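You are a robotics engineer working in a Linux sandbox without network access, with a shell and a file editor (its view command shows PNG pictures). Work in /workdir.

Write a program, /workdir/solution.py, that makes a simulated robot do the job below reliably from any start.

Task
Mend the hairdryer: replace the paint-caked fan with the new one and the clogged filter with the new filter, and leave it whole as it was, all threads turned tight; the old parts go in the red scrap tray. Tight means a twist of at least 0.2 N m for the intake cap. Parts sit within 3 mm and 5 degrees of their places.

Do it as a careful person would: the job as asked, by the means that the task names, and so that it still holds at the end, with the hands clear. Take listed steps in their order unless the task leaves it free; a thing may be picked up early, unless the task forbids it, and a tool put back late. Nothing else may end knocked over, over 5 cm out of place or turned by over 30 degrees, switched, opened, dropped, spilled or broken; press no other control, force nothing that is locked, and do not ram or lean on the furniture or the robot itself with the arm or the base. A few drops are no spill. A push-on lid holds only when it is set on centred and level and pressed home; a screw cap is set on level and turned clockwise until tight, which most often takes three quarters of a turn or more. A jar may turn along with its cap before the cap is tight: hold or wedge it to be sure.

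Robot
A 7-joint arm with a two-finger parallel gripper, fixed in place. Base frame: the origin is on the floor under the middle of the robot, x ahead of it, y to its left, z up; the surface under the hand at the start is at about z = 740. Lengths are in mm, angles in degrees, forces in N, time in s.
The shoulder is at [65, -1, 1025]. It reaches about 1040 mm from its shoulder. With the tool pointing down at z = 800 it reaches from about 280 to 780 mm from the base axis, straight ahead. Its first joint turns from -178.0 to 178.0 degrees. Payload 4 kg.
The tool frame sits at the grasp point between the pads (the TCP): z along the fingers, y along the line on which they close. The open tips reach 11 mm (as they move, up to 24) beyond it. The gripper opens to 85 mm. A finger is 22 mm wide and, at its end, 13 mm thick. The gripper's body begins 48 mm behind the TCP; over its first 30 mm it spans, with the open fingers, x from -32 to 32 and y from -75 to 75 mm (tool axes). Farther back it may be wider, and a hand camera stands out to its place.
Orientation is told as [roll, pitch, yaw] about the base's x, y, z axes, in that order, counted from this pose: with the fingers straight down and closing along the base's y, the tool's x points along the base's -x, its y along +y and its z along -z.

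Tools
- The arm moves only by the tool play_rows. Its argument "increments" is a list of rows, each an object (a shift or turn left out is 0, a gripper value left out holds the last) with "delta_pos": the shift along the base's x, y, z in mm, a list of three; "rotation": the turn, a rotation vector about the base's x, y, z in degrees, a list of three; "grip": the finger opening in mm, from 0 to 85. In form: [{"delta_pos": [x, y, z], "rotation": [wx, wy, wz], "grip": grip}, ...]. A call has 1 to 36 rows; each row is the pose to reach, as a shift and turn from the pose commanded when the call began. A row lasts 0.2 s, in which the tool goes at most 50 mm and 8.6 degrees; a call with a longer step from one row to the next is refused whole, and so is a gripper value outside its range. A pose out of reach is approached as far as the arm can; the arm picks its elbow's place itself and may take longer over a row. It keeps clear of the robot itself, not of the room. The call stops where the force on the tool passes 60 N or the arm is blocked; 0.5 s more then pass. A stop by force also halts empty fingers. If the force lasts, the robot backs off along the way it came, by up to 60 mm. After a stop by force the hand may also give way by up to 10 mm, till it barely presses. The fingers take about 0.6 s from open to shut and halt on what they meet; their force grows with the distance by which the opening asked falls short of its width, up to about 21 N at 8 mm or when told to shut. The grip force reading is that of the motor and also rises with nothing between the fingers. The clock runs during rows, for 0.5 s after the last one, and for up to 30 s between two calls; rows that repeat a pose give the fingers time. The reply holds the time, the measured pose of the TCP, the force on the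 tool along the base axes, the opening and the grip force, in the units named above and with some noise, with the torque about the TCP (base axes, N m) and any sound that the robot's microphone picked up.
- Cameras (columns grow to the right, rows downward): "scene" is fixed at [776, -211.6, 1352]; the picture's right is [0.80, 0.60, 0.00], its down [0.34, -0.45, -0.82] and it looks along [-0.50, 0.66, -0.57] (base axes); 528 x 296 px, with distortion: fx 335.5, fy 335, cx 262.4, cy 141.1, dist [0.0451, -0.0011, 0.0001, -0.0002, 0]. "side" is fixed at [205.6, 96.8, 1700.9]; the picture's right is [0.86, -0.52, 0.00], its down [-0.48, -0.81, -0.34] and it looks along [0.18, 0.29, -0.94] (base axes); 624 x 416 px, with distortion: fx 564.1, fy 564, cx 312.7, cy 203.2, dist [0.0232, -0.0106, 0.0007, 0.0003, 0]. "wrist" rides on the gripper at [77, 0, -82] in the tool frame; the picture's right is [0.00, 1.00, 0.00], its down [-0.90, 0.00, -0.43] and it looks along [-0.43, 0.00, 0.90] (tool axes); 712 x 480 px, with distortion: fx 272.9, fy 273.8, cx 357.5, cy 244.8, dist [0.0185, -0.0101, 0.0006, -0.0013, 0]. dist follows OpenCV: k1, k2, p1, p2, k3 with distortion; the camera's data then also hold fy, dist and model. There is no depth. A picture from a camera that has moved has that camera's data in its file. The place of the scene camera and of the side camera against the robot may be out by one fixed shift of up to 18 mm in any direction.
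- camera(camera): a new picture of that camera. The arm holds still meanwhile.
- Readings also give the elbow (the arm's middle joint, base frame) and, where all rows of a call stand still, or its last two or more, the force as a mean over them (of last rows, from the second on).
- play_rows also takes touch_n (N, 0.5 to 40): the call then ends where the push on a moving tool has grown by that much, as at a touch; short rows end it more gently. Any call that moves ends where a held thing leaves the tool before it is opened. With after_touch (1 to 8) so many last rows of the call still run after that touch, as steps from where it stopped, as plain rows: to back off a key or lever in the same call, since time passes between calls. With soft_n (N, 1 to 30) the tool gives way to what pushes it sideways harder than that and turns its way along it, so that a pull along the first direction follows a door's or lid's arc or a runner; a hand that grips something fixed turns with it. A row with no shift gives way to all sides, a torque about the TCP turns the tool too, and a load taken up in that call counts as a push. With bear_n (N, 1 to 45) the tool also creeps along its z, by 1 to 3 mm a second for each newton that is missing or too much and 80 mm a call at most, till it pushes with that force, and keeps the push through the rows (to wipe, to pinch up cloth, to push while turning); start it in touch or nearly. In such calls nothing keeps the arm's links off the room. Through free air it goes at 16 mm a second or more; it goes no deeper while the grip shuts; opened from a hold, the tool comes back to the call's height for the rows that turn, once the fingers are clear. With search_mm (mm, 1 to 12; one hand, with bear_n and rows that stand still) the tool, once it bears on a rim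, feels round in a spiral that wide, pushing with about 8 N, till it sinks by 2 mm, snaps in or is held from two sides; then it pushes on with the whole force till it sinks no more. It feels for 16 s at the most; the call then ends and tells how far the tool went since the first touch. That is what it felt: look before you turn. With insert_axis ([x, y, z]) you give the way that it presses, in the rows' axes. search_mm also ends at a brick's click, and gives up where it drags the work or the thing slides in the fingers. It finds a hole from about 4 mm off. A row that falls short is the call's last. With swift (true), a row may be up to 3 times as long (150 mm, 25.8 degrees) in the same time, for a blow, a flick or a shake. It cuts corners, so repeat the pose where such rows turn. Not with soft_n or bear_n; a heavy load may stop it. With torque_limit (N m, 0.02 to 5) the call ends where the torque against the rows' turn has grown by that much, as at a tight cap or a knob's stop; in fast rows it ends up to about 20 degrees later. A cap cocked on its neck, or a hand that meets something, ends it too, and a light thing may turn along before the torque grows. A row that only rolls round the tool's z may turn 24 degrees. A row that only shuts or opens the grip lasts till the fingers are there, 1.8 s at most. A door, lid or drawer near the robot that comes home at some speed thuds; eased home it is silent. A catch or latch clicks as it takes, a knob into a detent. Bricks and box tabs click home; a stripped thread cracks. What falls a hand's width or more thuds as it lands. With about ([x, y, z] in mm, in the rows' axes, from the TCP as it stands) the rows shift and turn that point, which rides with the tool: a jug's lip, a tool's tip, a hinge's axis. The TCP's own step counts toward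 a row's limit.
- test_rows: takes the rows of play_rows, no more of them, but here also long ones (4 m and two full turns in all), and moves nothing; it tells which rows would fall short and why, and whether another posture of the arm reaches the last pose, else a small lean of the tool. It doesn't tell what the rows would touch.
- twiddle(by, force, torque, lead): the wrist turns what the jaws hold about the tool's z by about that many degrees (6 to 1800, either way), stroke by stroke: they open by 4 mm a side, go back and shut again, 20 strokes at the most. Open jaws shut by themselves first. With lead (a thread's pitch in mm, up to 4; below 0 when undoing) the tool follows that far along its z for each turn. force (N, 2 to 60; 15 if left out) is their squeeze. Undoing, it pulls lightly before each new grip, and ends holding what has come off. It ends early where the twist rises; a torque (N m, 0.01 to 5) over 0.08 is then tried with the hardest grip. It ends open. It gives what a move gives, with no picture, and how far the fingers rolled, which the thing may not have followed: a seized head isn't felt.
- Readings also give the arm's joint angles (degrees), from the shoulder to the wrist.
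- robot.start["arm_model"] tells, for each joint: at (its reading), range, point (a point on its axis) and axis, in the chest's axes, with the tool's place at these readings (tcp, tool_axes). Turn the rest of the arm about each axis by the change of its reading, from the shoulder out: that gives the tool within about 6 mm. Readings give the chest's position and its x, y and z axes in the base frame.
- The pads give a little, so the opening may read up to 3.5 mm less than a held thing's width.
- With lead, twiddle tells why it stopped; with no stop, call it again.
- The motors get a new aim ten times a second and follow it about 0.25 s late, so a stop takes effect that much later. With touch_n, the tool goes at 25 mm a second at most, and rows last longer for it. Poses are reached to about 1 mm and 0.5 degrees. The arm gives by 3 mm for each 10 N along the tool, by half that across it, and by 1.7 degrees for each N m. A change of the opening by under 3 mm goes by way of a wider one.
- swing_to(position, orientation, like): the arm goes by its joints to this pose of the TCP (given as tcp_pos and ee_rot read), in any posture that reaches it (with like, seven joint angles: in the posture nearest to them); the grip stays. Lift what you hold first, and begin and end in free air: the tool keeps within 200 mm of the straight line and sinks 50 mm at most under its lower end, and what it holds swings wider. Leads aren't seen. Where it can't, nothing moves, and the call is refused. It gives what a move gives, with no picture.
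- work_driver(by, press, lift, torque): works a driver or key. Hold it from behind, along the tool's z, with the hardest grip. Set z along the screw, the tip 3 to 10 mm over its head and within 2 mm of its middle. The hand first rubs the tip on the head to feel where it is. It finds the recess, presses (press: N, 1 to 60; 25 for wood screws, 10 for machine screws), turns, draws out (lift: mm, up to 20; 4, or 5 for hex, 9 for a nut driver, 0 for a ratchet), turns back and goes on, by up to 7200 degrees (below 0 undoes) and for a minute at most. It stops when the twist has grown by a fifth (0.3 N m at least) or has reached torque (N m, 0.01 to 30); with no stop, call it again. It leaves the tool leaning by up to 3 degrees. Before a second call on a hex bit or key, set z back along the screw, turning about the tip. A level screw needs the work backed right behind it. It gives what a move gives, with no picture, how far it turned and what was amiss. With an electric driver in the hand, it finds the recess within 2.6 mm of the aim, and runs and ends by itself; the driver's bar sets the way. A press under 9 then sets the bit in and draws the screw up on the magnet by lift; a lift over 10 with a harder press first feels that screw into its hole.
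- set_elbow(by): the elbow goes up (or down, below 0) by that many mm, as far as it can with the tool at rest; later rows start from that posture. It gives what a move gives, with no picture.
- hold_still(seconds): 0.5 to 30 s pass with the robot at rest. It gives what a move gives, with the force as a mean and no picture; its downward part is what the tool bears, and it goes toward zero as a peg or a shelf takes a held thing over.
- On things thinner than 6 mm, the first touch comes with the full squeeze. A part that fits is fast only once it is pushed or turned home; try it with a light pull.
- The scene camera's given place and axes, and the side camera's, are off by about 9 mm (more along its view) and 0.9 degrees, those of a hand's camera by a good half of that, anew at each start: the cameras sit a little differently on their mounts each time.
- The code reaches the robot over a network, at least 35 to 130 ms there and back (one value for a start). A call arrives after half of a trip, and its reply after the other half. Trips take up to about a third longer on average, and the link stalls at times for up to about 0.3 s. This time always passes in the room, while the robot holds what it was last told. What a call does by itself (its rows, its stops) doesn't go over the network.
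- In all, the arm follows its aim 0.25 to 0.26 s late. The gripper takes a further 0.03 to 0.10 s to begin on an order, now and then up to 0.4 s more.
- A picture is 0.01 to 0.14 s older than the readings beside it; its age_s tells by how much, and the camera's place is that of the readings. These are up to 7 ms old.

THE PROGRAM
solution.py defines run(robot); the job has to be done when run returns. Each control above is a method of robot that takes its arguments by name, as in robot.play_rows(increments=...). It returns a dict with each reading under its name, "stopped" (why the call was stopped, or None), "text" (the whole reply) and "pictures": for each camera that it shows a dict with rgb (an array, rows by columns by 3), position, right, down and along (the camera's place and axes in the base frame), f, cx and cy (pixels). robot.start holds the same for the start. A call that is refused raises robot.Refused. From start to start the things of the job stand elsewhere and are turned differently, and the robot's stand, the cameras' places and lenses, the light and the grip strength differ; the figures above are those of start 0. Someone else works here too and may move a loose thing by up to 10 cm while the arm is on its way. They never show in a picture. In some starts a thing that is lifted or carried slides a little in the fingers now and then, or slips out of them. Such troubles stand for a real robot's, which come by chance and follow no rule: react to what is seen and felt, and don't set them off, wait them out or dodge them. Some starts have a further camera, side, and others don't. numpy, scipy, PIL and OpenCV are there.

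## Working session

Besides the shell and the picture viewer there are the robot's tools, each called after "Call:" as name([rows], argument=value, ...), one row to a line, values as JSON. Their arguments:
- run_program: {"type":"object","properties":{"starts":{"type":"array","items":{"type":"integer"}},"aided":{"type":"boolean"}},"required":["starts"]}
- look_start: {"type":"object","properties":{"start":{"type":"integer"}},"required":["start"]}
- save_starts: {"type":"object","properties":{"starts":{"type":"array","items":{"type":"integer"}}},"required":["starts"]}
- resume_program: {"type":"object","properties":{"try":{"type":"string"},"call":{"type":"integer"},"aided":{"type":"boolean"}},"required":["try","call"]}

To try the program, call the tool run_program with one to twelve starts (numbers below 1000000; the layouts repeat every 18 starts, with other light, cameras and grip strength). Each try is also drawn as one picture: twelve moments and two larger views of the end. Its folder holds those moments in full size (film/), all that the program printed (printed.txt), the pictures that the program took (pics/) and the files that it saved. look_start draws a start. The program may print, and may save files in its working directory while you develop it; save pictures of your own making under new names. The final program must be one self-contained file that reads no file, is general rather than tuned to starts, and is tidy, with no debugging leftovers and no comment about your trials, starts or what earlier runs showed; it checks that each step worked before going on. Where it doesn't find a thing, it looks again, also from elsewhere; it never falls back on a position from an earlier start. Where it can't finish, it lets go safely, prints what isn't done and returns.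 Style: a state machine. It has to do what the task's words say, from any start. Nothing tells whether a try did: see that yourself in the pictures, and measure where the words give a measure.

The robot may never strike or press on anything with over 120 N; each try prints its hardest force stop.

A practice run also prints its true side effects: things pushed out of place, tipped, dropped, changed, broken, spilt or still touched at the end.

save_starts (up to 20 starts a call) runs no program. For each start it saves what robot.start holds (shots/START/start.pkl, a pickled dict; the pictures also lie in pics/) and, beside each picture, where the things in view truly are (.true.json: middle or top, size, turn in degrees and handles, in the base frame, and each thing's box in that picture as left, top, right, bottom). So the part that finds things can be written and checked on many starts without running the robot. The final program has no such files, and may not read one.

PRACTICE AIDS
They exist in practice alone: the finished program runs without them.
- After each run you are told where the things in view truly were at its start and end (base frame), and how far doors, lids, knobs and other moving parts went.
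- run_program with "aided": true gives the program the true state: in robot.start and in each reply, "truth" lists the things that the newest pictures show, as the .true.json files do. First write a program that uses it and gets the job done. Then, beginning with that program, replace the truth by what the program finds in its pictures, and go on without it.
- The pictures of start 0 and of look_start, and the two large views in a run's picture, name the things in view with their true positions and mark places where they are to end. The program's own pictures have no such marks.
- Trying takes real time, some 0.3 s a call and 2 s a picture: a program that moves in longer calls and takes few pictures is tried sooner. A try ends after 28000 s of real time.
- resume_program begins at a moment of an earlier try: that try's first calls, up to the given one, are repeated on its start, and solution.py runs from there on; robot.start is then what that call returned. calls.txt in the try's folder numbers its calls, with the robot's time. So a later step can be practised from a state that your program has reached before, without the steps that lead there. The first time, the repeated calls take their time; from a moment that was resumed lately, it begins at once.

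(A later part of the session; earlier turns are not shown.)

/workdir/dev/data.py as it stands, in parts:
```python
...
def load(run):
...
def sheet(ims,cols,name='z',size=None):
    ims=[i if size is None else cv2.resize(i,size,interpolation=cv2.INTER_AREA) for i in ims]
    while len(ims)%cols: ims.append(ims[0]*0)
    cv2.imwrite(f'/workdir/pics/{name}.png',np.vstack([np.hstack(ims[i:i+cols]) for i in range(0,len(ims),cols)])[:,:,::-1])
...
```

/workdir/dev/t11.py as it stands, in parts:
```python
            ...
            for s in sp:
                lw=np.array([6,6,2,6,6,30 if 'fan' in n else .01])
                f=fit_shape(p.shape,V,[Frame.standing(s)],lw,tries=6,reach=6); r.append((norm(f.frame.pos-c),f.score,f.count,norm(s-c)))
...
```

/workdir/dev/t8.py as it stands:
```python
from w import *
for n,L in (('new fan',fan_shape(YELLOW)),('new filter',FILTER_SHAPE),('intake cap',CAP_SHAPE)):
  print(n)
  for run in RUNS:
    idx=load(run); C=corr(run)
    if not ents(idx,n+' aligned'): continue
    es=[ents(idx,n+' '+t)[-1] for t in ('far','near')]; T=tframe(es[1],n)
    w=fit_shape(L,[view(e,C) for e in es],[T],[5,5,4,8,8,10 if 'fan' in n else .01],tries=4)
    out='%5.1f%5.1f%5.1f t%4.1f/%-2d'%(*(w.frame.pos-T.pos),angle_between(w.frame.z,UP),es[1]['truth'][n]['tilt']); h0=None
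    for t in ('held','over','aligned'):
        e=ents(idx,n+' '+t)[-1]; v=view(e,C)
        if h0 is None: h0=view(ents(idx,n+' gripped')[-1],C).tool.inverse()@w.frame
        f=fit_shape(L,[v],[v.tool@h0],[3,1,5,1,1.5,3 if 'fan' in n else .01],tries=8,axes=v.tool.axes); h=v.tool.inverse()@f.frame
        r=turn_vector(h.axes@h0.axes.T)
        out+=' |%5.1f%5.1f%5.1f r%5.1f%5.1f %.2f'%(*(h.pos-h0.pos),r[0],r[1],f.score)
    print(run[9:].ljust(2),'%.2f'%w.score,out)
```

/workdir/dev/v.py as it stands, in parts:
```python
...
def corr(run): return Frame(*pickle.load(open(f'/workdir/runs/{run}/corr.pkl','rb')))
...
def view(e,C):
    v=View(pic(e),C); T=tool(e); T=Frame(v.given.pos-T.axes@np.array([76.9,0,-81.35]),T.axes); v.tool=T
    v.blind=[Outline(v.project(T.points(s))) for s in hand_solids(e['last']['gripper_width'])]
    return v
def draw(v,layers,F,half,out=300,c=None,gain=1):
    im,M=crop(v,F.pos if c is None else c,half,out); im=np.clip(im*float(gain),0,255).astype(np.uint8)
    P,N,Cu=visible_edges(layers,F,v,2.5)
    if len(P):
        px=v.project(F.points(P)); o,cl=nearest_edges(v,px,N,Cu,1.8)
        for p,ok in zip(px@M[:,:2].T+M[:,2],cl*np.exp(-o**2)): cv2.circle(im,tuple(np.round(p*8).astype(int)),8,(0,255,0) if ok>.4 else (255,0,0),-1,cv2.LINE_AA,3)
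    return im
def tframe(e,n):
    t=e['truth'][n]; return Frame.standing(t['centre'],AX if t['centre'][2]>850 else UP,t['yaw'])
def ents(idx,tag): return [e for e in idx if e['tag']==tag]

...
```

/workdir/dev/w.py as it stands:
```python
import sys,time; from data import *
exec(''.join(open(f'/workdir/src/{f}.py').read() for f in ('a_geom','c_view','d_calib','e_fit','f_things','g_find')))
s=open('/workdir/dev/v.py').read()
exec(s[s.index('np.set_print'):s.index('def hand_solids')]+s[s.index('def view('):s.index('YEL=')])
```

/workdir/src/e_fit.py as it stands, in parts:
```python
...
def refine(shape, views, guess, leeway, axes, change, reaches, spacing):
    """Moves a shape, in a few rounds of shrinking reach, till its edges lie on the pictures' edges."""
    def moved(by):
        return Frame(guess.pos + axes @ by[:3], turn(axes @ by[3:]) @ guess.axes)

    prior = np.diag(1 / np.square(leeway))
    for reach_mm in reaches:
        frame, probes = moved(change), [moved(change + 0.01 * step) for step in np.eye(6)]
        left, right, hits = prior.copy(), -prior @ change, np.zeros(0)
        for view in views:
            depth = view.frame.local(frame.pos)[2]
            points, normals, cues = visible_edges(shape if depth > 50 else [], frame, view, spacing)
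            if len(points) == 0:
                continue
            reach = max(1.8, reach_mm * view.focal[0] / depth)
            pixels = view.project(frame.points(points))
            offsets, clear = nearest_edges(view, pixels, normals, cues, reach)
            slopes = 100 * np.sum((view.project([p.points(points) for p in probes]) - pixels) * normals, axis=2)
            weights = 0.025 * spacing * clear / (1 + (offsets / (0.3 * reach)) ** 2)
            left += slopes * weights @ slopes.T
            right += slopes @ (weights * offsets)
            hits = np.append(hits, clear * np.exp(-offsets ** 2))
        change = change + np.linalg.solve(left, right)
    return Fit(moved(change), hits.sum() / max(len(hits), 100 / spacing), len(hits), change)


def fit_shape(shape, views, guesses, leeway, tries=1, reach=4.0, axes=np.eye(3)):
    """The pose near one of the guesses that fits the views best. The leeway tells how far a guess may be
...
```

```bash
cd /workdir && python - <<'E'
s=open('src/e_fit.py').read()
s=s.replace("    prior = np.diag(1 / np.square(leeway))\n    for reach_mm in reaches:\n","    for reach_mm in reaches:\n        prior = np.diag(1 / (np.square(leeway) + 0.5 * change ** 2))\n")
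s=s.replace("weights = 0.025 * spacing * clear / (1 + (offsets / (0.3 * reach)) ** 2)","weights = np.sqrt(1.5 * spacing / len(points)) * clear / (1 + (offsets / (0.3 * reach)) ** 2)")
open('src/e_fit.py','w').write(s)
E
cd dev; export OMP_NUM_THREADS=1; sed -i "s/\[5,5,4,8,8,10 if/[5,5,4,12,12,10 if/; s/,('intake cap',CAP_SHAPE))/)/" t8.py; sed -i 's/lw=np.array(\[6,6,2,6,6,/lw=np.array([6,6,1.5,10,10,/' t11.py; (python t11.py 0; python t11.py 1) > /tmp/a.txt 2>&1 & OMP_NUM_THREADS=1 python t8.py; wait; cat /tmp/a.txt
cat > t7.py <<'E'
from w import *
ims=[]
for run,n,L in (('012_start13','intake cap',CAP_SHAPE),('012_start8','intake cap',CAP_SHAPE),('012_start2','intake cap',CAP_SHAPE),('012_start6','new filter',FILTER_SHAPE),('012_start9','new filter',FILTER_SHAPE),('012_start10','new filter',FILTER_SHAPE)):
    idx=load(run); C=corr(run); e=ents(idx,n+' far')[-1]; v=view(e,C)
    f=fit_shape(L,[v],[tframe(e,n)],[2,2,1,3,3,.01],tries=4); print(f.score,f.change)
    ims.append(draw(v,L,f.frame,48,400))
sheet(ims,3)
E
python t7.py
```

```text
new fan
1  0.85   0.5 -0.7 -1.4 t 0.7/0  | -0.1 -0.4  0.7 r  0.1 -0.1 0.94 |  0.1 -0.1  0.5 r  0.0 -0.1 0.94 |  0.2 -0.5  0.4 r  0.1 -0.1 0.93
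14 0.95  -0.6  0.4 -0.6 t 0.2/0  |  0.3 -0.3 -1.0 r  0.1 -0.1 0.90 | -0.2 -0.3  0.0 r  0.1 -0.0 0.91 | -0.0 -0.2 -0.2 r  0.0 -0.1 0.89
16 0.93   0.7  0.5 -1.3 t 0.4/0  |  0.6  0.2 -0.7 r -0.0  0.1 0.91 |  0.7  0.2 -0.9 r -0.0 -0.0 0.91 |  0.6  0.3 -1.0 r  0.0 -0.0 0.91
5  0.96   0.2 -1.2 -0.3 t14.4/15 |  0.2 -0.4 -0.7 r -0.2 -0.2 0.87 | -0.2 -0.2 -0.2 r -0.3 -0.1 0.89 |  0.1 -0.5 -0.3 r -0.3 -0.1 0.90
10 0.93   1.1  0.4 -0.2 t 1.4/0  | -0.1 -0.0  0.6 r  0.0 -0.2 0.79 | -0.4  0.2  1.6 r  0.0 -0.1 0.89 | -0.2 -0.0  1.5 r  0.1 -0.2 0.90
11 0.89  -0.6  0.5  0.4 t15.3/15 | -0.4  0.3  1.2 r  0.1 -0.2 0.80 | -0.1  0.2  1.1 r  0.1 -0.2 0.72 | -0.4  0.2  1.2 r  0.1 -0.3 0.83
13 0.93   0.3  1.0 -1.1 t14.2/15 | -0.1  1.2 -0.5 r -0.0 -0.1 0.78 | -0.3  1.6  0.3 r -0.1 -0.1 0.87 | -0.4  1.2  0.6 r -0.1 -0.2 0.86
2  0.91  -0.7  0.5 -1.7 t 0.3/0  |  0.0 -0.1  0.1 r  0.1  0.1 0.91 | -0.7 -0.2  1.1 r  0.1 -0.0 0.78 | -0.6 -0.2  1.0 r  0.0 -0.2 0.81
3  0.94  -0.6  0.4 -0.2 t 0.3/0  | -0.3  1.3  0.6 r -0.0 -0.0 0.91 | -0.5  1.3  4.4 r -0.1 -0.3 0.86 | -0.3  1.4  4.6 r -0.1 -0.2 0.89
4  0.93  -1.3 -0.7 -0.7 t 0.2/0  | -0.8 -0.6  0.9 r  0.1 -0.1 0.85 | -0.6 -0.1  0.3 r  0.2 -0.1 0.92 | -0.4 -0.3 -0.0 r  0.1 -0.1 0.93
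6  0.94  -0.8 -0.1 -1.6 t 0.7/0  |  0.4 -0.3 -0.3 r -0.0  0.0 0.89 |  0.3 -0.2 -0.1 r  0.0 -0.1 0.79 |  0.6 -0.2 -0.3 r  0.1 -0.1 0.84
7  0.90  -0.5 -1.3 -0.9 t 0.6/0  | -0.3  0.2  0.5 r -0.0 -0.2 0.93 | -0.4  0.4  0.6 r  0.2 -0.2 0.87 | -0.4  0.4  0.4 r  0.2 -0.1 0.92
8  0.92  -0.5 -1.1 -1.1 t 0.1/0  | -0.2 -0.5  0.4 r  0.1  0.0 0.88 | -0.0 -0.5 -0.1 r  0.0 -0.1 0.92 |  0.2 -0.5 -0.3 r  0.1 -0.1 0.89
9  0.88  -0.0  0.8 -0.6 t 0.3/0  |  0.3 -0.1 -0.1 r  0.1 -0.1 0.84 | -0.1  0.1  0.2 r  0.1 -0.2 0.90 |  0.3 -0.0 -0.0 r  0.1  0.0 0.92
new filter
1  0.89   0.5 -1.0 -0.9 t 3.7/0  |  0.5 -0.5  0.6 r  0.0  2.8 0.75 |  1.0 -0.4  0.4 r  0.2  3.8 0.77 |  1.0 -0.7  0.4 r  0.4  4.0 0.79
14 0.76  -0.6  0.8  0.4 t 0.2/0  |  0.3  0.0 -0.2 r -0.3  0.3 0.80 |  0.4 -0.1 -0.3 r -0.2  0.3 0.81 |  0.6 -0.1 -0.2 r -0.1  0.5 0.81
16 0.77   0.2  0.3 -0.6 t 0.6/0  |  0.6 -0.0 -1.1 r  0.2  0.6 0.84 |  0.6  0.2 -1.2 r  0.2  0.6 0.80 |  0.5  0.1 -1.1 r  0.2  0.6 0.80
5  0.76  -1.1 -1.0 -0.2 t 0.5/0  |  0.3  0.6 -0.5 r -0.1  0.8 0.83 |  0.2  0.7 -0.8 r -0.2  0.7 0.82 |  0.5  0.7 -0.5 r -0.2  0.9 0.84
10 0.77   1.5 -0.9 -0.6 t 8.5/8  |  0.2 -0.6 -0.1 r  0.2  0.4 0.80 |  0.5 -0.5 -0.2 r  0.1  0.7 0.82 |  0.5 -0.6 -0.2 r  0.2  0.7 0.82
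11 0.74  -0.8  0.3  1.3 t 0.7/0  | -0.7  0.3  0.5 r  0.0 -0.3 0.81 | -0.5  0.4  0.4 r  0.0 -0.2 0.84 | -0.6  0.3  0.4 r  0.1 -0.2 0.84
13 0.74   0.6  0.3 -1.0 t 0.5/0  |  0.2 -0.0 -0.3 r -0.1  0.8 0.84 |  0.3  0.2 -0.3 r -0.2  0.8 0.81 |  0.3 -0.1 -0.3 r -0.1  0.8 0.79
2  0.72  -1.9  0.2 -0.9 t 0.5/0  |  0.3  0.5 -0.7 r  0.1  0.6 0.79 |  0.5  0.5 -0.7 r  0.1  0.7 0.76 |  0.4  0.3 -0.7 r  0.3  0.6 0.78
3  0.77   0.4  1.3 -0.1 t 0.4/0  |  0.8 -0.3 -0.2 r -0.2  0.5 0.76 |  0.8 -0.7 -0.3 r -0.0  0.5 0.79 |  0.8 -0.6 -0.3 r -0.1  0.5 0.81
4  0.70  -0.6 -0.8 -0.1 t 0.5/0  |  0.4  0.5 -0.1 r  0.1  0.4 0.84 |  0.6  0.5 -0.2 r  0.1  0.6 0.81 |  0.6  0.4 -0.2 r  0.0  0.6 0.83
6  0.67  -1.2 -0.2 -0.3 t 0.6/0  |  0.1  0.0 -0.4 r  0.1  0.7 0.82 |  0.3 -0.0 -0.5 r  0.1  0.8 0.82 |  0.3  0.0 -0.5 r  0.1  0.8 0.84
7  0.75  -0.5 -1.7 -1.2 t 0.2/0  |  0.4  0.1 -0.3 r  0.2  0.5 0.84 |  0.5  0.2 -0.5 r  0.1  0.5 0.84 |  0.5  0.2 -0.5 r  0.1  0.5 0.85
8  0.67  -0.3 -0.8 -0.4 t 0.4/0  |  0.7  0.0 -0.4 r -0.3  0.4 0.77 |  0.7 -0.1 -0.5 r -0.2  0.4 0.64 |  0.8 -0.1 -0.5 r -0.2  0.4 0.70
9  0.66  -0.1  0.7 -0.5 t 0.7/0  |  0.8 -0.5 -0.3 r  0.2  0.8 0.77 |  1.1 -0.4 -0.2 r  0.1  1.0 0.78 |  1.0 -0.6 -0.4 r  0.2  0.9 0.78
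1   | #0 1.0 0.92 (0.19 n126 d346) | #0 1.1 0.98 (0.18 n25 d345) | #1 0.7 0.63 (0.12 n405 d251) | #0 1.2 0.92 (0.28 n59 d381) | #3 0.7 0.88 (0.21 n119 d337) 1.4
16  | #0 1.3 0.93 (0.18 n136 d406) | #0 1.2 0.98 (0.12 n72 d184) | #0 0.7 0.71 (0.11 n302 d474) | #0 1.6 0.88 (0.26 n99 d142) | #0 0.3 0.89 (0.15 n281 d184) 1.4
10  | #0 1.8 0.93 (0.19 n91 d394) | #0 1.7 0.96 (0.14 n50 d59) | MISS 66 (0.10 n451 d63) | #2 2.7 0.75 (0.30 n69 d375) | #2 1.1 0.90 (0.12 n224 d151) 2.0
13  | #0 1.9 0.85 (0.17 n101 d424) | #0 1.8 0.94 (0.11 n21 d509) | #0 4.5 0.56 (0.11 n261 d427) | #0 1.1 0.67 (0.18 n72 d425) | #2 1.5 0.87 (0.18 n254 d144) 1.5
3   | #0 1.2 0.95 (0.19 n104 d226) | #0 1.1 0.97 (0.16 n36 d191) | #0 1.3 0.60 (0.13 n385 d171) | #1 1.2 0.69 (0.26 n161 d403) | #1 2.6 0.51 (0.19 n28 d451) 2.2
6   | #0 1.4 0.94 (0.18 n116 d255) | #0 1.3 0.98 (0.18 n54 d344) | #0 2.1 0.58 (0.13 n417 d96) | #0 4.5 0.53 (0.14 n138 d148) | #2 0.6 0.90 (0.23 n179 d371) 1.3
8   | #0 1.7 0.90 (0.17 n108 d224) | #0 1.7 0.93 (0.23 n40 d276) | #1 1.3 0.47 (0.16 n375 d99) | #3 1.6 0.56 (0.26 n63 d261) | MISS 7 (0.42 n318 d5) 1.4
14  | #0 1.1 0.96 (0.19 n96 d198) | #0 1.2 0.97 (0.12 n46 d260) | #0 1.2 0.67 (0.11 n312 d366) | #0 3.3 0.65 (0.21 n122 d275) | #2 1.4 0.89 (0.17 n54 d441) 1.3
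5   | #0 1.9 0.90 (0.19 n118 d429) | #0 1.6 0.94 (0.19 n32 d512) | #0 1.5 0.74 (0.11 n268 d429) | #1 1.7 0.65 (0.33 n68 d351) | #2 1.0 0.90 (0.19 n225 d277) 1.6
11  | #0 1.5 0.88 (0.17 n122 d427) | #0 1.3 0.92 (0.20 n38 d479) | #0 2.1 0.73 (0.16 n414 d65) | #0 3.8 0.81 (0.20 n97 d224) | #2 1.1 0.88 (0.16 n262 d147) 1.4
2   | #0 1.6 0.94 (0.14 n113 d251) | #0 1.6 0.96 (0.22 n55 d334) | #0 5.0 0.65 (0.14 n300 d355) | #0 4.7 0.63 (0.19 n87 d232) | #2 2.0 0.87 (0.24 n185 d304) 1.3
4   | #0 1.7 0.89 (0.16 n114 d203) | #0 1.6 0.95 (0.17 n37 d214) | #1 1.6 0.55 (0.13 n408 d259) | #0 3.6 0.57 (0.12 n152 d105) | #3 1.3 0.86 (0.16 n235 d257) 1.4
7   | #0 1.6 0.95 (0.14 n87 d399) | #0 1.8 0.97 (0.26 n51 d364) | #0 1.4 0.79 (0.16 n374 d464) | #0 4.9 0.79 (0.17 n99 d223) | #2 0.9 0.89 (0.21 n29 d399) 1.3
9   | #0 1.2 0.94 (0.15 n114 d302) | #0 1.6 0.96 (0.19 n42 d368) | #0 4.8 0.52 (0.12 n181 d404) | #1 2.2 0.52 (0.42 n63 d338) | #2 1.4 0.90 (0.33 n71 d395) 1.6
0.8674704267321705 [ 0.53  1.32 -0.17  0.15 -0.15  0.  ]
0.8232973464563653 [-0.9  -0.79 -0.11  0.04  0.15  0.  ]
0.8690907547461405 [-0.99  1.58 -0.22  0.13 -0.54  0.  ]
0.5088451815717289 [-1.42 -0.32  0.14  0.75 -0.75 -0.  ]
0.5282206202362929 [-0.34  1.2   0.01  0.24 -0.17 -0.  ]
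0.7071835813157786 [-0.06  0.23 -0.12 -2.7  -0.9   0.  ]
```

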